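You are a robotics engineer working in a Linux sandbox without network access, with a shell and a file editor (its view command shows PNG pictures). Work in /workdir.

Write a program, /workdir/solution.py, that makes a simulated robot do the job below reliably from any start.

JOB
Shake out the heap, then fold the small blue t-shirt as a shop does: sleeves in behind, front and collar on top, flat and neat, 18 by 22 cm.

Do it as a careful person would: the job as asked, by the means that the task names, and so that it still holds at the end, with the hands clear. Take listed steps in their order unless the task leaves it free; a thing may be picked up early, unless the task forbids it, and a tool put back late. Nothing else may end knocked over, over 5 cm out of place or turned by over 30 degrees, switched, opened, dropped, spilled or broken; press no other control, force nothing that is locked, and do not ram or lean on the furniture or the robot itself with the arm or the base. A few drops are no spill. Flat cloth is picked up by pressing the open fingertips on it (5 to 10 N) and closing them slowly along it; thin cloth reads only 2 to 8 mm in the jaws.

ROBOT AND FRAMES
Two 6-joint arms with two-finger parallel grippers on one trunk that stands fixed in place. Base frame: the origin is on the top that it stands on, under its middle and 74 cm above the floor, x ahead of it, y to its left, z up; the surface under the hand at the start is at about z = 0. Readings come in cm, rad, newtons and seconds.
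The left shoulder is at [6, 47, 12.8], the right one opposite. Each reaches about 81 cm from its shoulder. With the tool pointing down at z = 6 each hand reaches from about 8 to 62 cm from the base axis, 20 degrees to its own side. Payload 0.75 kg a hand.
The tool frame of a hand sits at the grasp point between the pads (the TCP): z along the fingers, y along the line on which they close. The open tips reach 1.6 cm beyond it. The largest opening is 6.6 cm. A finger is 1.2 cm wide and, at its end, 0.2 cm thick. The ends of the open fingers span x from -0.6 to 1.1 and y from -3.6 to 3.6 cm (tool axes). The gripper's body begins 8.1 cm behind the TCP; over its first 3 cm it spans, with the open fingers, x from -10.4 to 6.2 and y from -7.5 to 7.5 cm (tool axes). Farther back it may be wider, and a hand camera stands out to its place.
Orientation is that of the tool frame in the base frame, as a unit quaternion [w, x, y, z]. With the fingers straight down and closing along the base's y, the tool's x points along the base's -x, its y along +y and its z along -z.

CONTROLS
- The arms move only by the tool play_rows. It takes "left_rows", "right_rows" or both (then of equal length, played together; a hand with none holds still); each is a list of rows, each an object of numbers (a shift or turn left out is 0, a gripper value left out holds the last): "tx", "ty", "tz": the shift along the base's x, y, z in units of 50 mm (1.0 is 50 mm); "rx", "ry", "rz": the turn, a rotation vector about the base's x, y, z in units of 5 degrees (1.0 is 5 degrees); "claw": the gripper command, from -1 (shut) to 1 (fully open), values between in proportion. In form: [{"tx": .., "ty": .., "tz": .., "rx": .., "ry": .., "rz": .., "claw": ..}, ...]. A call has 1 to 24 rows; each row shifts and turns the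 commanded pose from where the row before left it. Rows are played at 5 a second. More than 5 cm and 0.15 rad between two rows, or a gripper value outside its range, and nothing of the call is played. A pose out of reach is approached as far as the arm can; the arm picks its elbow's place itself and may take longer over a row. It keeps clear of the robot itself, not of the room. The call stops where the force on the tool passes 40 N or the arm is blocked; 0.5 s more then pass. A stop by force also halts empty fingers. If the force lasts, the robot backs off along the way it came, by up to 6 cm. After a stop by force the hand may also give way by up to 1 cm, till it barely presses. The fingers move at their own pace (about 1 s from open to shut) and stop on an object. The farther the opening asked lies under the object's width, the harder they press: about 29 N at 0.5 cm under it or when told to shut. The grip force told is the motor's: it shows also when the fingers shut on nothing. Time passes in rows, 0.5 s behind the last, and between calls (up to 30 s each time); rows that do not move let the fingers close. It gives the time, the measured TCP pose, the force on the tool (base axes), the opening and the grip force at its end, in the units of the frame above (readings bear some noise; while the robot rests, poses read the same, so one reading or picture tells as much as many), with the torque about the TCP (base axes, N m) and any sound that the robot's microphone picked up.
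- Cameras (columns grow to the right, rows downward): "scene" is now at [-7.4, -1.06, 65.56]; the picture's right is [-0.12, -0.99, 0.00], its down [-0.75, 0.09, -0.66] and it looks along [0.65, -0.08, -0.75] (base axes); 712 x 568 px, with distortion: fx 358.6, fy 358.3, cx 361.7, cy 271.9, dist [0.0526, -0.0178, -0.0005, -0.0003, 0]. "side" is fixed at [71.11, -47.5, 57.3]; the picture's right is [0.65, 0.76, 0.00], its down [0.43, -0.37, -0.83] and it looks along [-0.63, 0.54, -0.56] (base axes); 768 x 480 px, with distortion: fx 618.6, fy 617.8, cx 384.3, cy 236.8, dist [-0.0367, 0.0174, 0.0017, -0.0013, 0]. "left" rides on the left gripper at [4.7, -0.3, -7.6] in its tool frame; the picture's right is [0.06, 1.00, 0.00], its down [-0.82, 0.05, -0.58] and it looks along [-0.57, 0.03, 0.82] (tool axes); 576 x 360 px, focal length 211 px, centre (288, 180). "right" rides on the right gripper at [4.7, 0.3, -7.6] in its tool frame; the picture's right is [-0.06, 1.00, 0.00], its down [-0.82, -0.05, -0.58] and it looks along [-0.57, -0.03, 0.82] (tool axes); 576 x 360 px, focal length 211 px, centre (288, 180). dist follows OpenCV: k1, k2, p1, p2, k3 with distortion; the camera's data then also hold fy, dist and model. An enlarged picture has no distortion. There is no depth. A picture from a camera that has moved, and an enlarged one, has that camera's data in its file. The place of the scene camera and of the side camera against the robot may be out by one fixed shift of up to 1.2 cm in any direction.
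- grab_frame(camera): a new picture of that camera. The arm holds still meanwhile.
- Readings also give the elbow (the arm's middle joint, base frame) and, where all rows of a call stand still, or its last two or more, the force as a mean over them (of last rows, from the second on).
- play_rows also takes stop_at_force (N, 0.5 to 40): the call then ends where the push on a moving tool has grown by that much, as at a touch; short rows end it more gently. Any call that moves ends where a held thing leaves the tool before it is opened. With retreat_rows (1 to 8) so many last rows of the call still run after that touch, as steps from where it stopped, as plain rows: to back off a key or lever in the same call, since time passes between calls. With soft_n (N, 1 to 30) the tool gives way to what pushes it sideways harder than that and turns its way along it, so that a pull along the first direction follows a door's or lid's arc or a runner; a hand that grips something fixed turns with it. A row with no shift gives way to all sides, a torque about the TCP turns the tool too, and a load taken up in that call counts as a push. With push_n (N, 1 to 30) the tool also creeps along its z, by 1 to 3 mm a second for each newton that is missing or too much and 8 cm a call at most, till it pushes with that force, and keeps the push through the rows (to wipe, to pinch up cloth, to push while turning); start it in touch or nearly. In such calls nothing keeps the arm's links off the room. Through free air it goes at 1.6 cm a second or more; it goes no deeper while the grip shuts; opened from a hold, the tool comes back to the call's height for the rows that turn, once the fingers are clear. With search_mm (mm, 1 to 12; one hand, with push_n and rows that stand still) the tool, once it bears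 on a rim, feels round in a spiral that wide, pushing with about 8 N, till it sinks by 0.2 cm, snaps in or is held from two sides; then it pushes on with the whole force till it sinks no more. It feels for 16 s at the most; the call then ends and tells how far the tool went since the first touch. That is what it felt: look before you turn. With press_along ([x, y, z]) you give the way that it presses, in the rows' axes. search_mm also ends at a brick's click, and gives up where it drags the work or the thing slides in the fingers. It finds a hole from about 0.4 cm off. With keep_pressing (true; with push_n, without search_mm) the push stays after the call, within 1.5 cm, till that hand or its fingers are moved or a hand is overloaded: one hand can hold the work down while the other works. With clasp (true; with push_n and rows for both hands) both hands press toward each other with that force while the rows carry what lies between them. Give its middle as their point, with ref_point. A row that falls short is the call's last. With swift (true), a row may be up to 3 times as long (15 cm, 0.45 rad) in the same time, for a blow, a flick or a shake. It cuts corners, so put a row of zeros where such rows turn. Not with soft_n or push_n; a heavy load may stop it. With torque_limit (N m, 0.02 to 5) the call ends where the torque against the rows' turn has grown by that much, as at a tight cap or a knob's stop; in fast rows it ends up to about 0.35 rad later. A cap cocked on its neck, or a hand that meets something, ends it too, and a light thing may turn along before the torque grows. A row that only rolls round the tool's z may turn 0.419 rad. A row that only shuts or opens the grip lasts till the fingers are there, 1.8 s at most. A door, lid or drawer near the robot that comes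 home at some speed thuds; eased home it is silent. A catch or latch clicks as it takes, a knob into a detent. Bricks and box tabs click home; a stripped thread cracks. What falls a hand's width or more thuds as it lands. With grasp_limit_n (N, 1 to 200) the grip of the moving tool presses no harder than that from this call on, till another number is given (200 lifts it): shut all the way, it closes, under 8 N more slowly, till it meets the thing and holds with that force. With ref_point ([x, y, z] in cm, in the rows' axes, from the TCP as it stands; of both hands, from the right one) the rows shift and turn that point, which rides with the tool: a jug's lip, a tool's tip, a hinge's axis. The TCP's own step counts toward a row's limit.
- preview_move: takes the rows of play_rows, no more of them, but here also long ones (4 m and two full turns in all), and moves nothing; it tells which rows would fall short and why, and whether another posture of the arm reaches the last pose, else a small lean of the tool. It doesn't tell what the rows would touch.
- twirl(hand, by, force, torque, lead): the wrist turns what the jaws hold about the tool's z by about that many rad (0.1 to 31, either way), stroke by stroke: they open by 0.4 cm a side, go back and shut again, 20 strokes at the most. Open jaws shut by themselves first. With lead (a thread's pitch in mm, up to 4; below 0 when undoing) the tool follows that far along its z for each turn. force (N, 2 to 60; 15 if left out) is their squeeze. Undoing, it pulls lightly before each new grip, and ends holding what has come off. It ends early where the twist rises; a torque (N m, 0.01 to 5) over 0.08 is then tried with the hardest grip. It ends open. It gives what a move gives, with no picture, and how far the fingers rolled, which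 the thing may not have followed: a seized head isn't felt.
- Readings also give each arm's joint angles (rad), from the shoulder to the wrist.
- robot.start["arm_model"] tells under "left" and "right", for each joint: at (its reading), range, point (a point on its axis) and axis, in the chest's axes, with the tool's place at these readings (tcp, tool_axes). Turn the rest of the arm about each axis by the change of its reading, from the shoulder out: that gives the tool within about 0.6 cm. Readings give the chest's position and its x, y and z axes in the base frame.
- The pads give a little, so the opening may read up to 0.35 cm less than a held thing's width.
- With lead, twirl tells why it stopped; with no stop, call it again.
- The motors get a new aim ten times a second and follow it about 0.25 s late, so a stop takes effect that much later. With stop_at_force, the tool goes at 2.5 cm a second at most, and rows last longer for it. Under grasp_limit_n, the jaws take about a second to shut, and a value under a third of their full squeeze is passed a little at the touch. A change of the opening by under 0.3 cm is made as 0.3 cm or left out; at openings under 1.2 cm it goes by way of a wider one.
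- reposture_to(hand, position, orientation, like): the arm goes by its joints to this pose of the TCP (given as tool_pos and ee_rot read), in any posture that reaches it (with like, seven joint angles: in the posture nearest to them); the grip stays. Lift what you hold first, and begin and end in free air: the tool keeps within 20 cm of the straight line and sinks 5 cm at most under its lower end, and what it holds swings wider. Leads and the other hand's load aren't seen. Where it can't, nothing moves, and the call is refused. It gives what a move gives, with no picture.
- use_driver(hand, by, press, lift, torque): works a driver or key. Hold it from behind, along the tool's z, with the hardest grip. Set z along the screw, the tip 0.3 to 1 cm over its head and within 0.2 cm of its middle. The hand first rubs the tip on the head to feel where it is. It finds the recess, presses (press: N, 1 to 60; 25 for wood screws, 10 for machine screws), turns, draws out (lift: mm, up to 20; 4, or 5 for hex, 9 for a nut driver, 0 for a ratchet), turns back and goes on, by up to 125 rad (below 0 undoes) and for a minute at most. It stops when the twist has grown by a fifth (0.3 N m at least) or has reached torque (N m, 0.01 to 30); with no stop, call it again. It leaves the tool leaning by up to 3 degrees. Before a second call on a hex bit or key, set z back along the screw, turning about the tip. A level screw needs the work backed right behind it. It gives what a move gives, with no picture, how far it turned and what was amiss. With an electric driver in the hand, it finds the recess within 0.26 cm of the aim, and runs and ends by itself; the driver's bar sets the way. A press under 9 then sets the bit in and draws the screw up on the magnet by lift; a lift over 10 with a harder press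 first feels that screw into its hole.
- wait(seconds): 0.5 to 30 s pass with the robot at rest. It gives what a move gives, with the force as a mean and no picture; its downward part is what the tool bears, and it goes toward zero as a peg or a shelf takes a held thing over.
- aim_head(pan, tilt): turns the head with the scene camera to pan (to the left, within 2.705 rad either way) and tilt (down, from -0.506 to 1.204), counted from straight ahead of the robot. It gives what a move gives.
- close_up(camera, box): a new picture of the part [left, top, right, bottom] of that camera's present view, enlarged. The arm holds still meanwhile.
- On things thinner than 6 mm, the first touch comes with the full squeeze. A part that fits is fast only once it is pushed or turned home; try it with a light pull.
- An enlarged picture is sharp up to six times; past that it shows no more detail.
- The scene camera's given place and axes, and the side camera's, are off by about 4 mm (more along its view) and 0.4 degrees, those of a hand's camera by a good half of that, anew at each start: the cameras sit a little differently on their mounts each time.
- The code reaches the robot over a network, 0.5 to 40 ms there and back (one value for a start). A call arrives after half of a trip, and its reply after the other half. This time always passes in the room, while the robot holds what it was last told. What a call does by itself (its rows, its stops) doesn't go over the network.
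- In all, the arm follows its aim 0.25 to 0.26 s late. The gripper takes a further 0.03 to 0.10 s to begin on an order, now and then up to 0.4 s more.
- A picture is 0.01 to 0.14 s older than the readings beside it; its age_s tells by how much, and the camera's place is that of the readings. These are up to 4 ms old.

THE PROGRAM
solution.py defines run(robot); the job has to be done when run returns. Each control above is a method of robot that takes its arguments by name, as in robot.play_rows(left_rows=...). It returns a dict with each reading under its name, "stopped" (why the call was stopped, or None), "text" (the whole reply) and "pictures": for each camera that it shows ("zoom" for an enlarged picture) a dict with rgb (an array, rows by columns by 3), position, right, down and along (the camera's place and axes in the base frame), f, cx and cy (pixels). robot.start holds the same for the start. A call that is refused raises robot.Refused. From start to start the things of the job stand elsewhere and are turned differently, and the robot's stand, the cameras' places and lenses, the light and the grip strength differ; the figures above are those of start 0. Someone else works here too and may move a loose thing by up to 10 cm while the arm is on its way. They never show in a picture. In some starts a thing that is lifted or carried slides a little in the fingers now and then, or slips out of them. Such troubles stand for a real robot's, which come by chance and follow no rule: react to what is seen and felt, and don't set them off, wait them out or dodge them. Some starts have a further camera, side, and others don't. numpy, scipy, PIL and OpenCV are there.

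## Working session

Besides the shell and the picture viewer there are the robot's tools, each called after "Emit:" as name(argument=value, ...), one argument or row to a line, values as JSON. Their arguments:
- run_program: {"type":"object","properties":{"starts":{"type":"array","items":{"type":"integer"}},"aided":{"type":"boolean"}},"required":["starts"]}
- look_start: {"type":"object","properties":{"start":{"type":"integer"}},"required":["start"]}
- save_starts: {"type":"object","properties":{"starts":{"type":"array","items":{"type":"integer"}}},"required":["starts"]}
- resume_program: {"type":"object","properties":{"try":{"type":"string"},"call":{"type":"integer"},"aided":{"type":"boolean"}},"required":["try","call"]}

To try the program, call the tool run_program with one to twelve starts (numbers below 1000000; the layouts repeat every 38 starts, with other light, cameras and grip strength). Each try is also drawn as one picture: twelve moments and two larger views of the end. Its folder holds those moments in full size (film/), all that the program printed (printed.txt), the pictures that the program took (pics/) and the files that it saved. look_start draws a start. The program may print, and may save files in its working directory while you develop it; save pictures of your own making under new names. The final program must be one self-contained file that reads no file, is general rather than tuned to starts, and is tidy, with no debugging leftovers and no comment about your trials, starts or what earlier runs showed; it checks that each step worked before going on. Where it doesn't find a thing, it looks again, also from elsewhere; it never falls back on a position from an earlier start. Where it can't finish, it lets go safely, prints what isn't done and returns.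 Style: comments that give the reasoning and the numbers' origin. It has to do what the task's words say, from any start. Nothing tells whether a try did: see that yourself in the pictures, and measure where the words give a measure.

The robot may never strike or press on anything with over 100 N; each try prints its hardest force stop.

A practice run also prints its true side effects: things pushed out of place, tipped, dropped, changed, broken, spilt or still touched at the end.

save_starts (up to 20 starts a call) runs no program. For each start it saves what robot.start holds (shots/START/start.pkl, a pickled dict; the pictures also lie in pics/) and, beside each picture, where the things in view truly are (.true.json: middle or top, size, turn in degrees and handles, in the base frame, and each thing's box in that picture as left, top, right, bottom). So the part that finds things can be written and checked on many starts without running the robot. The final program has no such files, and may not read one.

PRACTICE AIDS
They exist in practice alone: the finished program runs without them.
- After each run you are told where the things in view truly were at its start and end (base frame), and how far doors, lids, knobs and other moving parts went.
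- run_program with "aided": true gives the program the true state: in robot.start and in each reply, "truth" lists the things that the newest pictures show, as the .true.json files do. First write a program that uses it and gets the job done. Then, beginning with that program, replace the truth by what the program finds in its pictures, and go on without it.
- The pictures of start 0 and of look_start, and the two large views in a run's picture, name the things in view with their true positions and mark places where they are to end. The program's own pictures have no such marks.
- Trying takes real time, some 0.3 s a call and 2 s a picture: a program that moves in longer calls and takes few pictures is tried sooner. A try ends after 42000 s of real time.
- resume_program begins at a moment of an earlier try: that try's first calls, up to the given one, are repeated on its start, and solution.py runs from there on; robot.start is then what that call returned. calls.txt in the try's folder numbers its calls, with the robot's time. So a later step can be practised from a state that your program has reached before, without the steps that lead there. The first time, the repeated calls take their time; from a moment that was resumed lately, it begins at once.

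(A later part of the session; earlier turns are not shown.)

View /workdir/v/a.png

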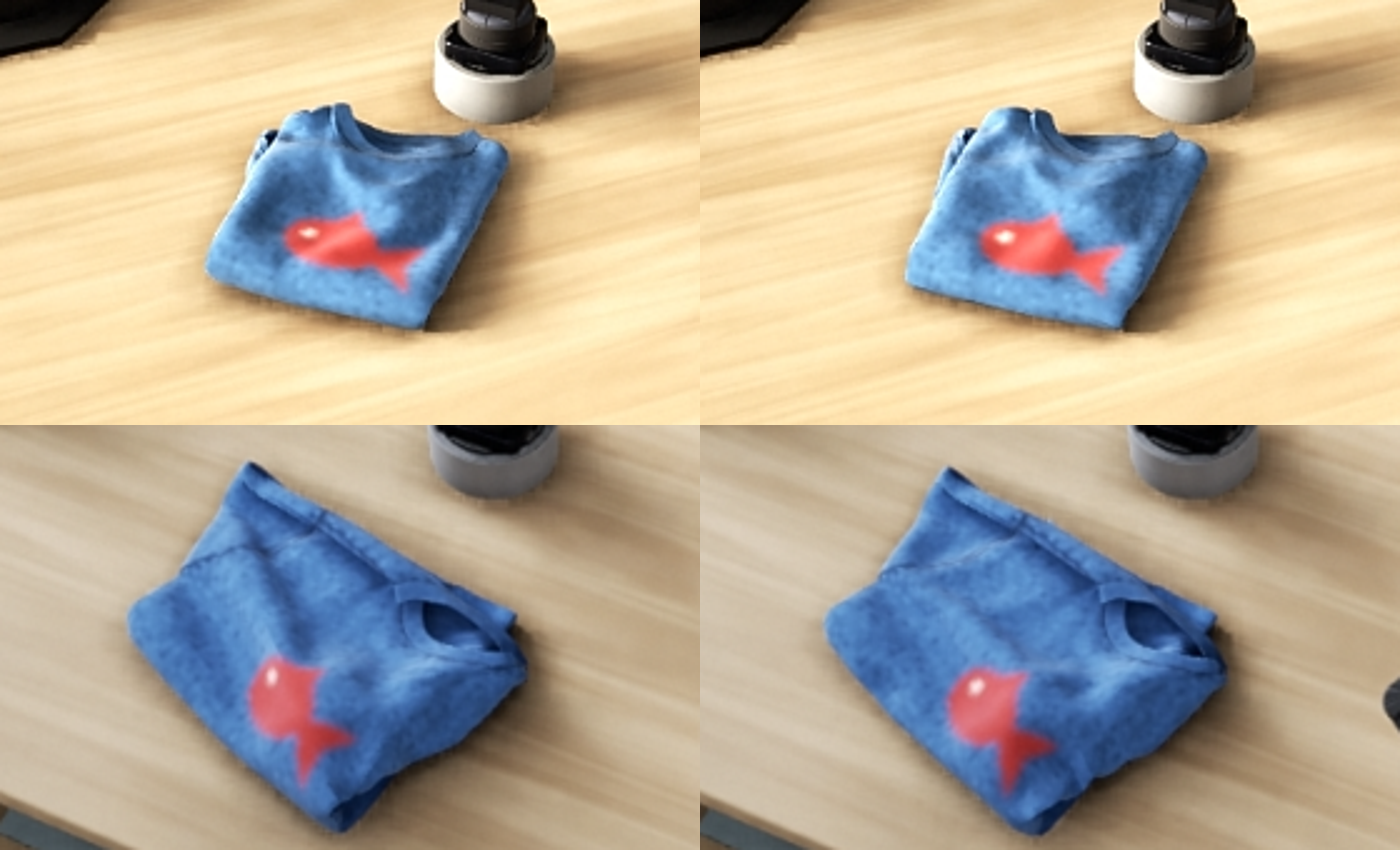

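```bash
cd /workdir; wc -l src/main.py; sed -n 1,420p src/main.py
```

```text
1075 src/main.py
"""Shake out a heaped T-shirt and fold it as a shop does."""
from collections import namedtuple

import cv2
import numpy as np
from scipy import ndimage
from scipy.spatial.transform import Rotation

V = {}  #DEV
def LOG(*a):  #DEV
    with open("log.txt", "a") as f:  #DEV
        print(*[np.round(x, 2).tolist() if isinstance(x, (np.ndarray, float, np.floating)) else x for x in a], file=f)  #DEV

BODY, LENGTH = 31.5, 43.5
WIDE, LONG = 18.0, 22.0

HANDS = ("left", "right")
SIDE = {"left": 1, "right": -1}
HAND = {1: "left", -1: "right"}
UP = np.array([0.0, 0.0, 1.0])


class Mishap(Exception):
    """A step did not work; the hands let go and the shirt is looked at afresh."""


# ---------------------------------------------------------------- geometry

def norm(v):
    return np.linalg.norm(v, axis=-1)


def unit(v):
    return v / np.maximum(norm(v), 1e-9)[..., None]


def wrap(angle):
    return (angle + np.pi) % (2 * np.pi) - np.pi


def bearing(v):
    return np.arctan2(v[..., 1], v[..., 0])


def flat(angle):
    return np.stack([np.cos(angle), np.sin(angle), np.zeros_like(angle)], -1)


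def level(point, z):
    return np.array([point[0], point[1], z], float)


def spin(vectors):
    vectors = np.asarray(vectors, float)
    return Rotation.from_rotvec(vectors.reshape(-1, 3)).as_matrix().reshape(vectors.shape + (3,))


def turns_between(matrices):
    return Rotation.from_matrix(matrices[1:] @ matrices[:-1].transpose(0, 2, 1)).as_rotvec()


def mesh(*axes):
    return np.meshgrid(*axes, indexing="ij")


def arch(start, end, rise):
    """Places along half an ellipse whose height is that share of its length."""
    t = np.linspace(0, np.pi, 13)[1:, None]
    return start + (end - start) * (1 - np.cos(t)) / 2 + rise * norm(end - start) * np.sin(t) * UP


class Frame:
    """Axes on the table: u runs from the hem toward the collar, w to its left."""

    def __init__(self, origin, angle):
        self.origin, self.angle = level(origin, 0), float(angle)
        self.u, self.w = flat(self.angle), flat(self.angle + np.pi / 2)

    def at(self, u, w, z=0.0):
        u, w, z = (np.asarray(a, float)[..., None] for a in (u, w, z))
        return self.origin + u * self.u + w * self.w + z * UP

    def of(self, points):
        return (points - self.origin) @ self.u, (points - self.origin) @ self.w


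# ---------------------------------------------------------------- the arms

SHOULDER = {h: np.array([6.0, 47.0 * SIDE[h], 12.8]) for h in HANDS}
UPPER, FORE, WRIST, FINGER = 30.6, 30.0, 20.0, 1.6
DOWN = np.diag([-1.0, 1.0, -1.0])
GRIPPER = np.array([[0, 0, -1.6, 1.2], [0, 0, -4.6, 2.6], [0, -2.5, -7.6, 2.5], [0, 2.5, -7.6, 2.5],
                    [0, -5.2, -11.4, 2.8], [0, 5.2, -11.4, 2.8], [0, 0, -11.6, 4], [-7.6, 0, -12.6, 3.6],
                    [4.2, 0, -10.6, 2.4], [0, 0, -16.6, 3.8], [0, 0, -21.6, 3.8]])
FIXTURES = np.array([[0, 0, 2, 5.5], [-0.8, 0, 8, 3.7], [-2, 0, 14, 3.6], [-3.3, 0, 20, 3.6], [-4.6, 0, 26, 3.6],
                     [-6, 0, 32, 3.6], [6, 47, 5, 9.5], [6, -47, 5, 9.5]])


def heading(hand, tip):
    return bearing(tip - SHOULDER[hand])


def posture(hand, tip, turn):
    """(how far a pose lies beyond the joints' ranges, the elbow's place)."""
    wrist = tip - (WRIST + FINGER) * turn[..., 2] - SHOULDER[hand]
    far, out = norm(wrist), flat(bearing(wrist))
    span = np.clip(far, 8, UPPER + FORE - 0.01)
    upper = np.arccos(wrist[..., 2] / far) - np.arccos((UPPER**2 + span**2 - FORE**2) / (2 * UPPER * span))
    elbow = UPPER * (np.sin(upper)[..., None] * out + np.cos(upper)[..., None] * UP)
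    fore, across = unit(wrist - elbow), np.cross(UP, out)
    along = lambda a, b: (a * b).sum(-1)
    pitch = np.arccos(np.clip(along(fore, turn[..., 2]), -1, 1))
    twist = np.arctan2(along(across, turn[..., 2]), along(np.cross(across, fore), turn[..., 2]))
    roll = np.arctan2(along(fore, turn[..., 1]), -along(fore, turn[..., 0]))
    beyond = [(far - 59.4) / WRIST, (14 - far) / WRIST, upper - 1.35, pitch - 2.1, 0.25 - pitch,
              abs(twist) - 2.0, abs(roll) - 2.5]
    return np.maximum(beyond, 0).sum(0), SHOULDER[hand] + elbow


def spheres(hand, tip, turn):
    """Balls (x, y, z, radius) that cover the gripper and the forearm."""
    centres = np.asarray(tip)[..., None, :] + GRIPPER[:, :3] @ np.swapaxes(turn, -1, -2)
    wrist, elbow = centres[..., -1:, :], posture(hand, tip, turn)[1][..., None, :]
    centres = np.concatenate([centres, wrist + np.linspace(1 / 6, 1, 6)[:, None] * (elbow - wrist)], -2)
    radii = np.broadcast_to(np.r_[GRIPPER[:, 3], [3.8] * 6][:, None], centres.shape[:-1] + (1,))
    return np.concatenate([centres, radii], -1)


def gap(a, b):
    a, b = a[..., :, None, :], b[..., None, :, :]
    return (norm(a[..., :3] - b[..., :3]) - a[..., 3] - b[..., 3]).min((-1, -2))


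def join(angles):
    """The tool's turn from (tilt about x, tilt about y, yaw)."""
    angles = np.asarray(angles, float)
    return spin(angles * [1, 1, 0]) @ spin(angles * UP) @ DOWN


def split(hand, tip, turn):
    """The inverse of join, with the yaw on the side that the wrist can pass through."""
    tilt = unit(np.cross(turn[:, 2], UP)) * np.arccos(np.clip(-turn[2, 2], -1, 1))
    yaw, ahead = bearing(-(spin(-tilt) @ turn)[:, 0]), heading(hand, tip)
    return np.array([tilt[0], tilt[1], ahead + wrap(yaw - ahead)])


def within_reach(hand, tips, angles):
    """The turns for a path, each leaned in the arm's plane as little as its reach needs."""
    ahead, leans = heading(hand, tips), np.arange(-0.9, 1.5, 0.03)
    angles = np.c_[angles[:, :2], ahead + np.clip(angles[:, 2] - ahead, -2.4, 2.4)]
    turns = spin(flat(ahead - np.pi / 2)[:, None] * leans[:, None]) @ join(angles)[:, None]
    best = np.argmin(50 * posture(hand, tips[:, None], turns)[0] + abs(leans), 1)
    return turns[np.arange(len(tips)), best]


def best_turns(options, obstacles=FIXTURES):
    """(cost, turns) of the cheapest poses that are in reach and clear; options: hand -> (tip, turns, costs)."""
    kept = []
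    for hand, (tip, turns, costs) in options.items():
        balls = spheres(hand, tip, turns)
        fine = (posture(hand, tip, turns)[0] == 0) & (gap(balls, obstacles) > 1.2)
        fine &= (balls[:, 2:, 2] - balls[:, 2:, 3]).min(1) > 1
        order = np.flatnonzero(fine)[np.argsort(costs[fine])][:250]
        if not len(order):
            return np.inf, None
        kept.append((costs[order], turns[order], balls[order]))
    if len(kept) == 1:
        return kept[0][0][0], dict.fromkeys(options, kept[0][1][0])
    best, (costs, turns, balls) = (np.inf, None), kept[1]
    for cost, turn, own in zip(*kept[0]):
        if cost + costs[0] >= best[0]:
            break
        free = np.flatnonzero(gap(balls, own) > 1.8)
        if len(free) and cost + costs[free[0]] < best[0]:
            best = cost + costs[free[0]], dict(zip(options, (turn, turns[free[0]])))
    return best


Grip = namedtuple("Grip", "point closing inward opening finger later")


def tip_grip(corner, depth, opening):
    """The fingers stand astride a pointed end."""
    return Grip(corner.point + depth * corner.inward, bearing(corner.inward) + np.pi / 2, corner.inward, opening, np.zeros(3), 0.0)


def edge_grip(edge, across, depth, inward, later=0.0):
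    """One fingertip lands on the cloth, depth inside its edge, the other on the table beyond it."""
    opening = depth + 1.2
    return Grip(edge + (depth - opening / 2) * across, bearing(across), unit(inward), opening, opening / 2 * across, later)


def finger_of(grip, turns):
    """From the fingertips' middle to the one that lands on the cloth."""
    closing = turns[..., 1]
    return closing * np.copysign(norm(grip.finger), closing @ grip.finger)[..., None]


def spot_of(grip, turns):
    return (grip.point + grip.finger - finger_of(grip, turns)) * [1, 1, 0]


def plan_pinch(grips, obstacles):
    """Turns for pinching: both fingertips level, so the tool leans only about the closing line."""
    options = {}
    for hand, grip in grips.items():
        yaw, lean = (a.ravel() for a in mesh(np.radians(np.arange(0, 360, 15)), np.radians(np.arange(-48, 49, 4))))
        off = wrap(2 * yaw) / 2
        yaw = yaw + grip.closing + np.pi / 2
        turns = join(yaw[:, None] * UP) @ spin(lean[:, None] * [0, 1, 0])
        roll = wrap(yaw - heading(hand, grip.point))
        costs = 0.6 * off**2 + 1.5 * lean**2 + 0.03 * roll**2 + 0.06 * (roll + grip.later)**2
        spots = spot_of(grip, turns)
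        high = posture(hand, spots + 4 * UP, turns)[0] == 0
        options[hand] = spots[high], turns[high], costs[high]
    return best_turns(options, obstacles)


def plan_carry(tips, wishes):
    """Turns near the wished ones for holding cloth at these places."""
    steps = np.stack([a.ravel() for a in mesh(*[np.arange(-0.9, 0.91, 0.15)] * 2, np.arange(-1.2, 1.21, 0.3))], -1)
    changes, costs = join(steps) @ DOWN, steps**2 @ [1, 1, 0.5]
    return best_turns({h: (tips[h], changes @ wishes[h], costs) for h in tips})[1] or wishes


Leg = namedtuple("Leg", "step tips turns openings", defaults=(None, None))
FAST, FREE, SAMPLES = 4.6, 8.0, 61


class Rig:
    """The robot, steered by the place of the fingertips."""

    def __init__(self, robot):
        self.robot, self.now, self.bias = robot, dict(robot.start), np.zeros(3)
        self.n = 0  #DEV

    def turn(self, hand):
        return Rotation.from_quat(np.roll(self.now[hand + "_ee_rot"], -1)).as_matrix()

    def tip(self, hand):
        return np.array(self.now[hand + "_tool_pos"]) + FINGER * self.turn(hand)[:, 2]

    def holds(self, hand):
        return 0.08 < self.now[hand + "_gripper_width"] < 2.4

    def play(self, rows, **options):
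        for first in range(0, len(next(iter(rows.values()))), 24):
            self.now.update(self.robot.play_rows(**{h + "_rows": r[first:first + 24] for h, r in rows.items()}, **options))
            self.n += 1; r = self.now  #DEV
            LOG(f"  [{self.n}] t={r['t']} rows={len(next(iter(rows.values())))} stop={r['stopped']}", *[f"{h[0].upper()} {np.round(self.tip(h), 1).tolist()} F{r[h + '_contact_force']} w{r[h + '_gripper_width']} g{r[h + '_gripper_force']}" for h in rows])  #DEV
            for line in r["text"].split("\n"):  #DEV
                if not line.startswith(("t:", "left_", "right_", "chest", "head pan", "left joints", "right joints")): LOG("     |", line)  #DEV
            if self.now["stopped"]:
                return False
        return True

    def apart(self, tips, angles):
        """The turns along a stretch, whose places are bent aside where an arm would come too near the other or the post."""
        inner = np.minimum(6 - abs(np.linspace(-6, 6, SAMPLES)), 1)

        def shove(room):
            lack = np.maximum(np.minimum(3.0, min(room[0], room[-1]) + 2 * inner) - room, 0)
            return (ndimage.gaussian_filter1d(ndimage.maximum_filter1d(lack, 15), 3) * inner)[:, None]

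        for tries in range(4, -1, -1):
            turns = {h: within_reach(h, tips[h], angles[h]) for h in tips}
            poses = {h: (tips[h], turns[h]) if h in tips else (self.tip(h), self.turn(h)) for h in HANDS}
            balls = {h: spheres(h, *poses[h]) for h in HANDS}
            away = shove(gap(balls["left"], balls["right"])) * unit((poses["left"][0] - poses["right"][0]) * [1, 1, 0])
            bends = {h: SIDE[h] * away / len(tips) + shove(gap(balls[h], FIXTURES)) * flat(0.0) for h in tips}
            if not tries or max(abs(bend).max() for bend in bends.values()) < 0.2:
                return turns
            tips.update({h: tips[h] + bends[h] for h in tips})

    def move(self, *legs):
        """Follow the legs from the measured pose; False if the call was stopped."""
        hands, swift = list(legs[0].tips), any(leg.step > FAST for leg in legs)
        rows = {h: [] for h in hands}
        pose = {h: (self.tip(h), self.turn(h)) for h in hands}
        aim = {h: split(h, *pose[h]) for h in hands}
        t = np.linspace(0, 1, SAMPLES)
        for leg in legs:
            tips, angles, paths, effort = {}, {}, {}, 0
            for h in hands:
                marks = np.vstack([pose[h][0], leg.tips[h]])
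                tips[h] = np.stack([np.interp(t, np.linspace(0, 1, len(marks)), m) for m in marks.T], -1)
                start, aim[h] = aim[h], split(h, tips[h][-1], leg.turns[h]) if leg.turns else aim[h]
                angles[h] = start + t[:, None] * (aim[h] - start)
            for h, turns in self.apart(tips, angles).items():
                turns[0] = pose[h][1]
                paths[h], pose[h] = (tips[h] - FINGER * turns[..., 2], turns), (tips[h][-1], turns[-1])
                effort = np.maximum(effort, np.maximum(norm(np.diff(tips[h], axis=0)) / leg.step,
                                                       norm(turns_between(turns)) / (0.03 * max(leg.step, FAST))))
            effort = np.r_[0, np.cumsum(effort + 1e-6)]
            stops = np.interp(np.linspace(0, effort[-1], int(effort[-1] + 0.9) + 1), effort, np.arange(SAMPLES))
            stops = np.unique(np.r_[np.round(stops), SAMPLES - 1].astype(int))
            moves = {h: np.c_[np.diff(p[stops], axis=0), turns_between(r[stops])] for h, (p, r) in paths.items()}
            parts = np.max([np.maximum(norm(m[:, :3]) / 4.99, norm(m[:, 3:]) / 0.149) for m in moves.values()], 0)
            parts = np.maximum(np.ceil(parts / (3 if swift else 1)), 1).astype(int)
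            for h, m in moves.items():
                for step in np.repeat(m / parts[:, None], parts, 0):
                    row = dict(zip(("tx", "ty", "tz", "rx", "ry", "rz"), (np.r_[step[:3], np.degrees(step[3:])] / 5).tolist()))
                    rows[h].append({**row, "claw": leg.openings[h] / 3.3 - 1} if leg.openings else row)
        LOG("  to", *[pose[h][0] for h in hands])  #DEV
        return self.play(rows, swift=swift)

    def open(self, hands, opening):
        self.play({h: [{"claw": opening / 3.3 - 1}] for h in hands})

    def press_and_shut(self, hands, rows):
        self.play({h: [{"tz": 0}] * rows + [{"claw": -1}] for h in hands}, push_n=6, press_along=[0, 0, -1])

    def wait(self, seconds):
        self.now.update(self.robot.wait(seconds=seconds))
        self.n += 1  #DEV

    def plan(self, grips):
        return plan_pinch(grips, np.vstack([FIXTURES] + [spheres(h, self.tip(h), self.turn(h)) for h in HANDS if h not in grips]))

    def head(self, pan, tilt):
        self.now.update(self.robot.aim_head(pan=pan, tilt=tilt))
        self.n += 1  #DEV

    def picture(self, camera="scene"):
        """A picture with the robot's own parts blacked out."""
        reply = self.robot.grab_frame(camera=camera)
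        self.n += 1; LOG(f"  [{self.n}] pic", camera, reply.get("truth", "") if camera == "scene" else "")  #DEV
        shot = dict(reply["pictures"][camera])
        shot["rgb"] = rgb = np.array(shot["rgb"], np.uint8, order="C")
        if camera == "scene":
            shot["position"] = self.bias + shot["position"]
            for ball in np.vstack([spheres(h, self.tip(h), self.turn(h))[1:] for h in HANDS]):
                depth = (ball[:3] - shot["position"]) @ shot["along"]
                centre = tuple(int(c) for c in project(shot, ball[:3]))
                cv2.circle(rgb, centre, int(shot["f"] * (ball[3] + 0.5) / max(depth, 5)), (0, 0, 0), -1)
        else:
            half = self.now[camera + "_gripper_width"] / 2 * self.turn(camera)[:, 1]
            for side in (1, -1):
                outline = np.array([[-6, -7], [120, 22], [400, 45], [400, 300], [45, 300]]) * [side, 1]
                cv2.fillPoly(rgb, [(project(shot, self.tip(camera) + side * half) + outline).astype(np.int32)], (0, 0, 0))
        return shot


# ---------------------------------------------------------------- seeing

CELL = 0.2
GRID = np.stack(mesh(np.arange(-12, 75, CELL), np.arange(-50, 50, CELL), [0.0]), -1)[:, :, 0]
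NAP = 0.5 * UP


def project(shot, points):
    rays = points - np.asarray(shot["position"], float)
    depth = np.maximum(rays @ shot["along"], 1e-2)
    x, y = np.clip(rays @ shot["right"] / depth, -2, 2), np.clip(rays @ shot["down"] / depth, -2, 2)
    if shot.get("dist") is not None:
        k1, k2, p1, p2, k3 = shot["dist"]
        r2 = np.minimum(x * x + y * y, 2.5)
        stretch = 1 + k1 * r2 + k2 * r2**2 + k3 * r2**3
        x, y = (x * stretch + 2 * p1 * x * y + p2 * (r2 + 2 * x * x),
                y * stretch + p1 * (r2 + 2 * y * y) + 2 * p2 * x * y)
    return np.stack([shot["f"] * x + shot["cx"], shot.get("fy", shot["f"]) * y + shot["cy"]], -1)


def sample(shot, points):
    pixels = project(shot, points).astype(np.float32)
    return cv2.remap(cv2.GaussianBlur(shot["rgb"], (0, 0), 0.6), pixels[..., 0], pixels[..., 1], cv2.INTER_LINEAR)


def largest(mask):
    labels, count = ndimage.label(mask)
    return labels == 1 + np.argmax(np.bincount(labels.ravel())[1:]) if count else mask


View = namedtuple("View", "cloth fish bare")


def is_blue(colours):
    r, g, b = np.moveaxis(colours.astype(float), -1, 0)
    return (b - r > 0.3 * b + 4) & (g > r) & (b > g)


def is_bare(colours):
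    return (colours[..., 0] > 45) & (colours[..., 0] >= 0.95 * colours[..., 2])


def see(shot, points=GRID + NAP):
    """What the picture shows at these points: the shirt, its red print, and what is surely not shirt."""
    colours = sample(shot, points)
    blue = ndimage.binary_opening(is_blue(colours))
    shirt = largest(ndimage.binary_closing(blue, iterations=2))
    hull = np.zeros(shirt.shape, np.uint8)
    if shirt.any():
        cv2.fillConvexPoly(hull, cv2.convexHull(cv2.findNonZero(shirt.astype(np.uint8))), 1)
    r, g, b = np.moveaxis(colours.astype(float), -1, 0)
    bright = r > 0.7 * b[shirt].sum() / max(shirt.sum(), 1)
    fish = ndimage.binary_opening((r > 1.7 * g + 10) & (r > 1.5 * b) & (b > 0.8 * g) & bright) & (hull > 0)
    shirt = ndimage.binary_fill_holes(largest(shirt | ndimage.binary_closing(shirt | fish, iterations=2)))
    return View(shirt, fish & shirt, ~shirt & is_bare(colours))


def area(mask):
    return mask.sum() * CELL**2


def covers(mask, points):
    cells = np.round((points - GRID[0, 0])[..., :2] / CELL).astype(int)
    return mask[tuple(np.moveaxis(np.clip(cells, 0, np.array(mask.shape) - 1), -1, 0))]


class Table:
    """The straight edges of the table ahead of the robot."""

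    def __init__(self, shot):
        rays = Frame((0, 0), 0).origin + flat(np.radians(np.arange(-62, 63)))[:, None] * np.arange(12, 85, CELL)[:, None]
        colour = sample(shot, rays).astype(float)
        unknown = ndimage.binary_dilation((colour.max(-1) == 0) | covers(see(shot).cloth, rays), np.ones((3, 21)))
        slope = ndimage.gaussian_filter1d(np.log(colour + 10), 1.2, axis=1, order=1)
        step = (np.maximum(-slope[..., 0], 1.5 * (slope[..., 2] - slope[..., 0])) > 0.04) & ~unknown
        hits = rays[np.arange(len(rays)), np.minimum(step.argmax(1) + 1, rays.shape[1] - 1)][step.any(1)]
        self.bias = np.zeros(3)
```

```bash
cd /workdir; sed -n 420,800p src/main.py
```

```text
        self.bias = np.zeros(3)
        self.edges, normals = [(flat(0.0), 85.0)], flat(np.radians(np.arange(-100, 100, 0.5)))
        left = hits
        while len(left) >= 10:
            offsets = normals @ left.T
            near = abs(offsets[:, :, None] - offsets[:, None, :]) < 0.4
            which, through = np.unravel_index(np.argmax(near.sum(-1) * (offsets > 25)), offsets.shape)
            on_line = near[which, through]
            if on_line.sum() < 10:
                break
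            distance = offsets[which][on_line].mean()
            if (hits @ normals[which] > distance + 1.5).sum() < on_line.sum():
                self.edges.append((normals[which], distance))
            left = left[abs(offsets[which] - distance) > 1]

    def margin(self, points):
        return np.min([distance - (points - self.bias) @ normal for normal, distance in self.edges], 0)


Corner = namedtuple("Corner", "point inward sharp")


def corners(mask):
    """The outline's convex corners. sharp is 0 on a straight edge and 0.25 at a right angle."""
    soft = cv2.GaussianBlur(mask.astype(np.float32), (0, 0), 1.4 / CELL)
    slope = np.stack([*np.gradient(soft), np.zeros_like(soft)], -1)
    lines = cv2.findContours(mask.astype(np.uint8), cv2.RETR_EXTERNAL, cv2.CHAIN_APPROX_NONE)[0]
    if not lines:
        return []
    columns, rows = max(lines, key=len)[:, 0].T
    sharp = ndimage.gaussian_filter1d(0.53 - soft[rows, columns].astype(float), 1, mode="wrap")
    peaks = (sharp == ndimage.maximum_filter1d(sharp, int(6 / CELL), mode="wrap")) & (sharp > 0.05)
    return [Corner(GRID[r, c], unit(slope[r, c]), s) for r, c, s in zip(rows[peaks], columns[peaks], sharp[peaks])]


def outermost(mask, near, direction, radius):
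    points = GRID[mask]
    points = points[norm(points - level(near, 0)) < radius]
    if not len(points):
        raise Mishap("the cloth is not where it was expected")
    return points[np.argmax(points @ direction)]


def misfit(mask, start, end):
    """How badly the line from start to end fits the outline, with the cloth on its left (0: well, 2: not at all)."""
    along = start + np.linspace(0.15, 0.95, 25)[:, None, None] * (end - start)
    aside = np.array([1.0, 1.6, 2.2])[:, None] * np.cross(UP, unit(end - start))
    return 1 - covers(mask, along + aside).mean() + covers(mask, along - aside).mean()


def hems(mask):
    """Frames of the outline's stretches that look like the hem, each with its two corners (left first)."""
    found = []
    tips = [c.point for c in corners(mask) if c.sharp > 0.1]
    for left in tips:
        for right in tips:
            span = norm(left - right)
            if not BODY - 7 < span < BODY + 2:
                continue
            frame = Frame((left + right) / 2, wrap(bearing(left - right) - np.pi / 2))
            seams = 11 * flat(frame.angle + np.radians(np.arange(-21, 22, 3)))
            flaws = (misfit(mask, left, right) + min(misfit(mask, left + seam, left) for seam in seams)
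                     + min(misfit(mask, right, right + seam) for seam in seams))
            if flaws < (0.2 if abs(frame.u[0]) > 0.5 else 0.05):
                found.append((flaws + 0.02 * abs(span - BODY), frame, (left, right)))
    return [f[1:] for f in sorted(found, key=lambda f: f[0])]


def edge_line(shot, frame, side, first, last):
    """(w at u = 0, slope) of the cloth's edge on one side, from the stretch of it that is in plain view."""
    us, ws = np.arange(-4, LENGTH + 4, CELL), side * np.arange(-26, 26, CELL)
    points = frame.at(*mesh(us, ws), NAP[2])
    colours = sample(shot, points)
    cloth, bare = ndimage.binary_opening(is_blue(colours), iterations=2), is_bare(colours)
    index = len(ws) - 1 - cloth[:, ::-1].argmax(1)
    beyond = np.minimum(index[:, None] + np.arange(3, 6), len(ws) - 1)
    good = cloth.any(1) & np.take_along_axis(bare, beyond, 1).all(1) & (us > first) & (us < last)
    if good.sum() < 3 / CELL:
        return None
    us, ws = us[good], ws[index[good]] + side * CELL / 2
    weights = np.ones(len(us))
    for _ in range(5):
        middle = np.average(us, weights=weights), np.average(ws, weights=weights)
        slope = (weights * (us - middle[0]) * (ws - middle[1])).sum() / ((weights * (us - middle[0])**2).sum() + 100)
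        line = np.array([middle[1] - slope * middle[0], slope])
        weights = 1 / (1 + ((ws - line[0] - slope * us) / 0.5)**2)
    return line


# ---------------------------------------------------------------- the job

TOP = 47.0
PARK = {h: np.array([27.0, 35.0 * SIDE[h], 19.0]) for h in HANDS}
Hang = namedtuple("Hang", "sag length aside fish")
Held = namedtuple("Held", "point offset")
SHUT = dict.fromkeys(HANDS, 0.0)


class Hold:
    """The hands that hold the shirt, and how they stand to the line between them."""

    def __init__(self, rig, angle):
        self.hands = [h for h in HANDS if rig.holds(h)]
        if not self.hands:
            raise Mishap("the shirt is not in the fingers")
        left, right = rig.tip(self.hands[0]), rig.tip(self.hands[-1])
        self.span, self.height = norm(left - right), (left[2] + right[2]) / 2
        self.frame = Frame((left + right) / 2, wrap(bearing(left - right) - np.pi / 2) if self.span else angle)
        self.yaws = {h: split(h, rig.tip(h), rig.turn(h))[2] - self.frame.angle for h in self.hands}

    def at(self, frame, u, z):
        return {h: frame.at(u, SIDE[h] * max(self.span / 2, 5), z) for h in self.hands}

    def path(self, start, end, heights):
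        """Places for the hands while the held line slides and turns from one frame to the other."""
        steps = [self.at(Frame(start.origin * (1 - t) + end.origin * t, start.angle * (1 - t) + end.angle * t), 0, heights(t))
                 for t in np.linspace(0, 1, 9)[1:]]
        return {h: [step[h] for step in steps] for h in self.hands}

    def turns(self, frame, u, z, lean):
        tips, wishes = self.at(frame, u, z), {}
        for h, tip in tips.items():
            yaw = heading(h, tip) + np.clip(self.yaws[h] + frame.angle - heading(h, tip), -1.7, 1.7)
            wishes[h] = spin(-lean * frame.w) @ join(yaw * UP)
        return plan_carry(tips, wishes)


class Job:
    def __init__(self, robot):
        self.rig = Rig(robot)
        self.shot = self.view = self.table = self.place = None
        self.released, self.errors = [], []
        self.flings = self.mishaps = self.folds = 0

    # -- looking

    def park(self, hands=HANDS, onward=None):
        """Draw the fingers back along their own line, and take the hands out of the picture."""
        rig = self.rig
        for _ in range(2):
            first, back = {}, {}
            for h in hands:
                for share in (1, 0.5, 0):
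                    first[h] = rig.tip(h) + share * (onward or {}).get(h, 0)
                    back[h] = first[h] - 4 * rig.turn(h)[:, 2] * [share, share, 1]
                    if gap(spheres(h, back[h], rig.turn(h)), FIXTURES) > 1.2:
                        break
            if rig.move(*[Leg(1.5, first)] * bool(onward), Leg(2.0, back), Leg(FAST, {h: level(back[h], max(back[h][2], 10)) for h in hands}),
                        Leg(FREE, {h: PARK[h] for h in hands}, {h: join(heading(h, PARK[h]) * UP) for h in hands})):
                break
            onward = None

    def look(self):
        if self.errors:
            self.rig.bias = self.table.bias = np.median(self.errors, 0)
            self.choose_place()
        for pan, tilt in ((None, None), (0.5, 1.0), (-0.5, 1.0), (0, 1.2)):
            if pan is not None:
                self.rig.head(pan, tilt)
            self.shot = self.rig.picture()
            self.view = see(self.shot)
            if pan is not None:
                self.rig.head(0, 0.85)
            if area(self.view.cloth) > 100:
                LOG("look area", area(self.view.cloth), "fish", area(self.view.fish))  #DEV
                return self.view.cloth
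        raise Mishap("the shirt is not in sight")

    def survey(self):
        """Find the table's edges and the best place on it for the spread shirt."""
        self.park()
        self.rig.head(0, 0.85)
        self.table = Table(self.rig.picture())
        self.choose_place()
        LOG("table", [(round(float(np.degrees(bearing(n))), 1), round(float(d), 1)) for n, d in self.table.edges])  #DEV

    def choose_place(self):
        angle, ahead, aside = (a.ravel() for a in mesh(np.radians(np.arange(-15, 16, 3)), np.arange(10.5, 16, 0.5), np.arange(-12, 13)))
        spot = lambda u, w: flat(angle) * (ahead + u)[:, None] + flat(angle + np.pi / 2) * (aside + w)[:, None]
        cost = 0.6 * np.maximum(13 - ahead, 0)**2 + 20 * angle**2
        for side in (1, -1):
            cost += 20 * np.maximum(10.5 - spot(0, side * BODY / 2)[:, 0], 0)
            for u, w, hand in ((1.5, 15, -1), (32, 23, 1), (32, -4, 1), (40, 7.5, 1)):
                cost += np.maximum(norm((spot(u, side * w) - SHOULDER[HAND[side * hand]])[:, :2]) - 59, 0)**2 / 20
            for u, w in ((32, 23), (40, 9)):
                cost += np.maximum(1.5 - self.table.margin(spot(u, side * w)), 0)**2
        best = np.argmin(cost)
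        self.place = Frame(spot(0, 0)[best], angle[best])
        LOG("place", self.place.origin, np.degrees(self.place.angle), cost[best], "bias", self.rig.bias)  #DEV

    # -- pinching and letting go

    def realign(self, hand, grip):
        """The shift after which the hand's own camera sees the same outline round the grip as the head did."""
        view = see(self.rig.picture(hand), grip.point * [1, 1, 0] + NAP + np.stack(mesh(*[np.arange(-40, 41) * CELL] * 2, [0]), -1)[:, :, 0])
        near = np.stack(mesh(*[np.arange(-25, 26) * CELL] * 2, [0]), -1)[:, :, 0]
        pattern = (2.0 * covers(self.view.cloth, grip.point + near) - 1) * np.exp(-(norm(near) / 3.5)**2)
        seen = view.cloth.astype(np.float32) - view.bare
        score = cv2.matchTemplate(seen, pattern.astype(np.float32), cv2.TM_CCORR)
        score /= cv2.matchTemplate(abs(seen), abs(pattern).astype(np.float32), cv2.TM_CCORR) + 50
        shifts = near[10:-10, 10:-10]
        best = np.unravel_index(np.argmax(score - 0.012 * norm(shifts)**2), score.shape)
        LOG("realign", hand, grip.point, shifts[best], float(score[best]))  #DEV
        if score[best] > 0.8:
            self.errors.append(self.rig.bias + shifts[best])
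        return shifts[best]

    def nearest_tip(self, hand, grip):
        """The most pointed free end that the hand's own camera sees near the grip."""
        view = see(self.rig.picture(hand))
        tips = [c for c in corners(largest(ndimage.binary_opening(~view.bare, iterations=2) & (norm(GRID - grip.point) < 16)))
                if norm(c.point - grip.point) < 8 and covers(view.cloth, c.point + c.inward) and self.table.margin(c.point) > 0]
        if not tips:
            return grip
        best = max(tips, key=lambda c: 30 * c.sharp - norm(c.point + 2.0 * c.inward - grip.point))
        LOG("tip", hand, grip.point, "->", best.point, best.sharp)  #DEV
        return tip_grip(best, 2.0, grip.opening)

    def pinch(self, grips, heap=False):
        """Pinch the cloth with each hand of grips; what each holds, or None if one stays empty."""
        rig, hover = self.rig, 8.0 if heap else 4.0
        cost, turns = rig.plan(grips)
        LOG("pinch", {h: np.round(g.point[:2], 1).tolist() for h, g in grips.items()}, "cost", cost)  #DEV
        if turns is None:
            raise Mishap("the cloth is out of reach")
        LOG("  turns", {h: np.degrees(split(h, grips[h].point, turns[h])).round().tolist() for h in grips})  #DEV
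        at = lambda hands, z: {h: spot_of(grips[h], turns[h]) + z * UP for h in hands}
        rise = [Leg(2.5, {h: rig.tip(h) + 7 * UP - 2 * rig.turn(h)[:, 2] for h in grips})] * any(rig.tip(h)[2] < 12 for h in grips)
        rig.move(*rise, Leg(FREE, at(grips, hover + 6), turns, {h: g.opening for h, g in grips.items()}), Leg(3.0, at(grips, hover)))
        if any(norm(rig.tip(h) - aim) > 4 for h, aim in at(grips, hover).items()):
            raise Mishap("a hand did not get to the cloth")
        near = np.any([norm(GRID - g.point) < 12 for g in grips.values()], 0)
        if area(near & is_blue(sample(rig.picture(), GRID + NAP)) & ndimage.binary_erosion(self.view.bare, iterations=7)) > 8:
            raise Mishap("the shirt was moved")
        shifts = {h: np.zeros(3) if heap else self.realign(h, g) for h, g in grips.items()}
        better = {h: self.nearest_tip(h, g) if heap else g._replace(point=g.point + shifts[h]) for h, g in grips.items()}
        if not heap or rig.plan(better)[1]:
            grips = better
        empty, first = list(grips), []
        for attempt in range(3):
            if heap and not attempt or any(gap(spheres(h, aim, turns[h]), FIXTURES) < 0.5 for h, aim in at(empty, 0).items()):
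                better = rig.plan({h: grips[h] for h in empty})[1]
                LOG("replan", better is not None)  #DEV
                if better is None:
                    raise Mishap("the cloth is out of reach")
                turns.update(better)
                first = [Leg(FREE, at(empty, hover), turns)]
            rig.move(*first, Leg(2.5, at(empty, 2.6), turns), Leg(1.0, at(empty, 0.7)))
            rig.press_and_shut(empty, 4 + 3 * attempt)
            empty, first = [h for h in empty if not rig.holds(h)], []
            if not empty:
                return {h: Held(rig.tip(h) + finger_of(g, turns[h]) - shifts[h], shifts[h] + rig.tip(h)[2] * UP) for h, g in grips.items()}
            LOG("EMPTY", empty)  #DEV
            for h in empty:
                grip = grips[h]
                grips[h] = grip._replace(point=grip.point + 0.7 * grip.inward, opening=grip.opening + 0.6, finger=grip.finger + 0.3 * unit(grip.finger))
            rig.move(Leg(3.0, {h: rig.tip(h) + 7 * UP for h in empty}, None, {h: grips[h].opening for h in empty}),
                     Leg(3.0, {h: rig.tip(h) + 4 * UP for h in empty}))
        return None

    def let_go(self, onward=None):
        self.released = [level(self.rig.tip(h), 0) for h in HANDS]
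        closed = [h for h in HANDS if self.rig.now[h + "_gripper_width"] < 1.5]
        if closed:
            self.rig.open(closed, 2.0 if onward else 3.0)
        if any(norm(self.rig.tip(h) - PARK[h]) > 4 for h in HANDS):
            self.park(HANDS, onward)

    # -- shaking out

    def hanging(self, hold):
        """How the cloth hangs: the sag of its upper edge, its lowest end's depth and place, the print's area."""
        middle = np.mean([self.rig.tip(h) for h in hold.hands], 0)
        drops, ws = np.arange(-2, middle[2] + 2, CELL), np.arange(-30, 30, CELL)
        view = see(self.rig.picture(), middle + ws[:, None] * self.place.w - drops[:, None, None] * UP)
        centre, rows = view.cloth[:, abs(ws) < 2].any(1), np.flatnonzero(view.cloth.any(1))
        if not centre.any():
            return Hang(0.0, LENGTH, 0.0, 0.0)
        return Hang(drops[centre.argmax()], drops[rows[-1]], ws[view.cloth[rows[-1]]].mean(), area(view.fish))

    def room(self, aside):
        """How far ahead of the shirt's place the table goes on."""
        us = np.arange(15, 42.0)
        inside = np.minimum(*[self.table.margin(self.place.at(us, aside + w)) for w in (8, -8)]) > 2.5
        return us[inside].max(initial=15)

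    def hang_up(self, u, shake):
        """Lift the shirt by what the hands hold, shake it if asked, and pull it taut."""
        rig, place = self.rig, self.place
        hold = Hold(rig, place.angle)
        idle = [h for h in HANDS if h not in hold.hands]
        if idle:
            self.park(idle)
        u, top = min(u, self.room(0) - 3), TOP + 6 * len(idle)
        path = hold.path(hold.frame, Frame(place.at(u, 0), place.angle), lambda t: hold.height + (top - hold.height) * t**0.7)
        legs = [Leg(6, path, hold.turns(place, u, top, 0.7), SHUT)]
        if shake:
            legs += [Leg(14, hold.at(place, u + ahead, top + z)) for ahead, z in ((4, -7), (-2, 2), (4, -7), (0, 0))]
        rig.move(*legs)
        for tries in (2, 1, 0):
            if not all(rig.holds(h) for h in hold.hands):
                LOG("SLIP")  #DEV
                return self.hang_up(u, False)
            if tries == 2:
                rig.wait(1.0)
            hang = self.hanging(hold)
            span = norm(rig.tip(hold.hands[0]) - rig.tip(hold.hands[-1]))
            LOG("hang span", span, "sag", hang.sag, "length", hang.length, "aside", hang.aside, "fish", hang.fish)  #DEV
            taut = min(np.hypot(span, 2.3 * max(hang.sag, 0)), 44)
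            if idle or not tries or taut < span + 1.2:
                break
            hold.span = taut + 0.5
            rig.move(Leg(3, hold.at(place, u, top), hold.turns(place, u, top, 0.7)))
        return hold, hang

    def lay_out(self, hold, hang):
        """Draw the hanging cloth out over the table toward the robot, and keep hold of it."""
        rig, place = self.rig, self.place
        high = float(np.clip(hang.length, 18, TOP + 2)) + 3
        run = min(high + 3, self.room(hang.aside))
        low = max(high - 0.92 * run, 2.0)
        rig.move(Leg(FAST, hold.at(place, run, high), hold.turns(place, run, high, 0.6)),
                 Leg(5.5, hold.at(place, 2, low), hold.turns(place, 2, low, 0.4)))

    def regrasp(self, mask, age):
        """Keep one grip, and take the end that lies farthest from it with the other hand."""
        rig = self.rig
        options = []
        for corner in corners(mask):
            ahead = self.place.of(corner.point)[0]
            if ahead > 11 and self.table.margin(corner.point + corner.inward) > 0:
                for hand in [h for h in HANDS if not rig.holds(h)] or HANDS:
                    apart = norm(corner.point - level(rig.tip(HAND[-SIDE[hand]]), 0))
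                    stale = 30 * (age[hand] >= 2) + 25 * max(rig.now[hand + "_gripper_width"] - 0.5, 0)
                    options.append((ahead + 0.6 * apart + 30 * min(corner.sharp, 0.25) + stale, hand, tip_grip(corner, 1.7, 4.4)))
        options = [(worth - 3 * rig.plan({h: g})[0], h, g) for worth, h, g in sorted(options, key=lambda o: -o[0])[:5]]
        LOG("regrasp", [(round(float(w), 1), h, g.point[:2].round().tolist()) for w, h, g in options])  #DEV
        if not options:
            raise Mishap("the shirt shows no free end")
        _, hand, grip = max(options, key=lambda o: o[0])
        rig.open([hand], 3.0)
        self.pinch({hand: grip})
        return {h: 0 if h == hand else age[h] + 1 for h in HANDS}

    def fling(self, hold):
        """Swing the shirt out by its hem and draw it back, so that it settles flat, the collar first."""
        rig, place = self.rig, self.place
        hold.span += 0.5
        self.flings, self.mishaps = self.flings + 1, 0
        end = hold.turns(place, 2, 1.3, V.get("lean", 0.6))
        rig.move(Leg(13, hold.at(place, 45, TOP), hold.turns(place, 45, TOP, 0.7)), Leg(9, hold.at(place, 33, 36)),
                 Leg(6, hold.at(place, 13, 12.5), end), Leg(4, hold.at(place, 2, 1.3)))
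        self.let_go(dict.fromkeys(HANDS, -3 * place.u) if V.get("sweep") else None)

    def turn_round(self, hold):
        """The back faces the robot: lay the hem down a quarter turned, and take it up with the hands swapped."""
        LOG("TURN")  #DEV
        rig = self.rig
        x = min(28.0, self.table.margin(np.zeros(3)) - hold.span / 2 - 4)
        hold.span = min(hold.span, 2 * (x - 11))
        side = max((1, -1), key=lambda s: self.table.margin(np.array([x + hold.span / 2, 20.0 * s, 0])))
        frame = Frame((x, -5.0 * side), side * np.pi / 2)
        path = hold.path(Hold(rig, 0).frame, Frame(frame.at(22, 0), frame.angle), lambda t: TOP - 12 * t * t)
        end = hold.at(frame, 0, 1.3)
        rig.move(Leg(FAST, path, hold.turns(frame, 22, TOP - 12, 0.3)),
                 Leg(FAST, {h: [hold.at(frame, 9, 8)[h], end[h]] for h in HANDS}, hold.turns(frame, 0, 1.3, 0.3)))
        self.let_go()
        mask = self.look()
        zoom(self)  #DEV
        ends = [outermost(mask, end[h], SIDE[h] * frame.w - frame.u, 6) for h in HANDS]
        return self.hem_grips(frame, ends, swap=True)

    def hem_grips(self, frame, ends, swap):
        grips = {}
        for side, end in zip((1, -1), ends):
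            hand, out = HAND[-side if swap else side], side * frame.w
            later = wrap(self.place.angle - frame.angle - np.pi * swap) + heading(hand, end) + 1.2 * SIDE[hand]
            grips[hand] = edge_grip(end - 1.2 * out, frame.u, V.get("hem", 2.2), frame.u - 0.5 * out, later)
        return grips

    def choose_hem(self, mask):
```

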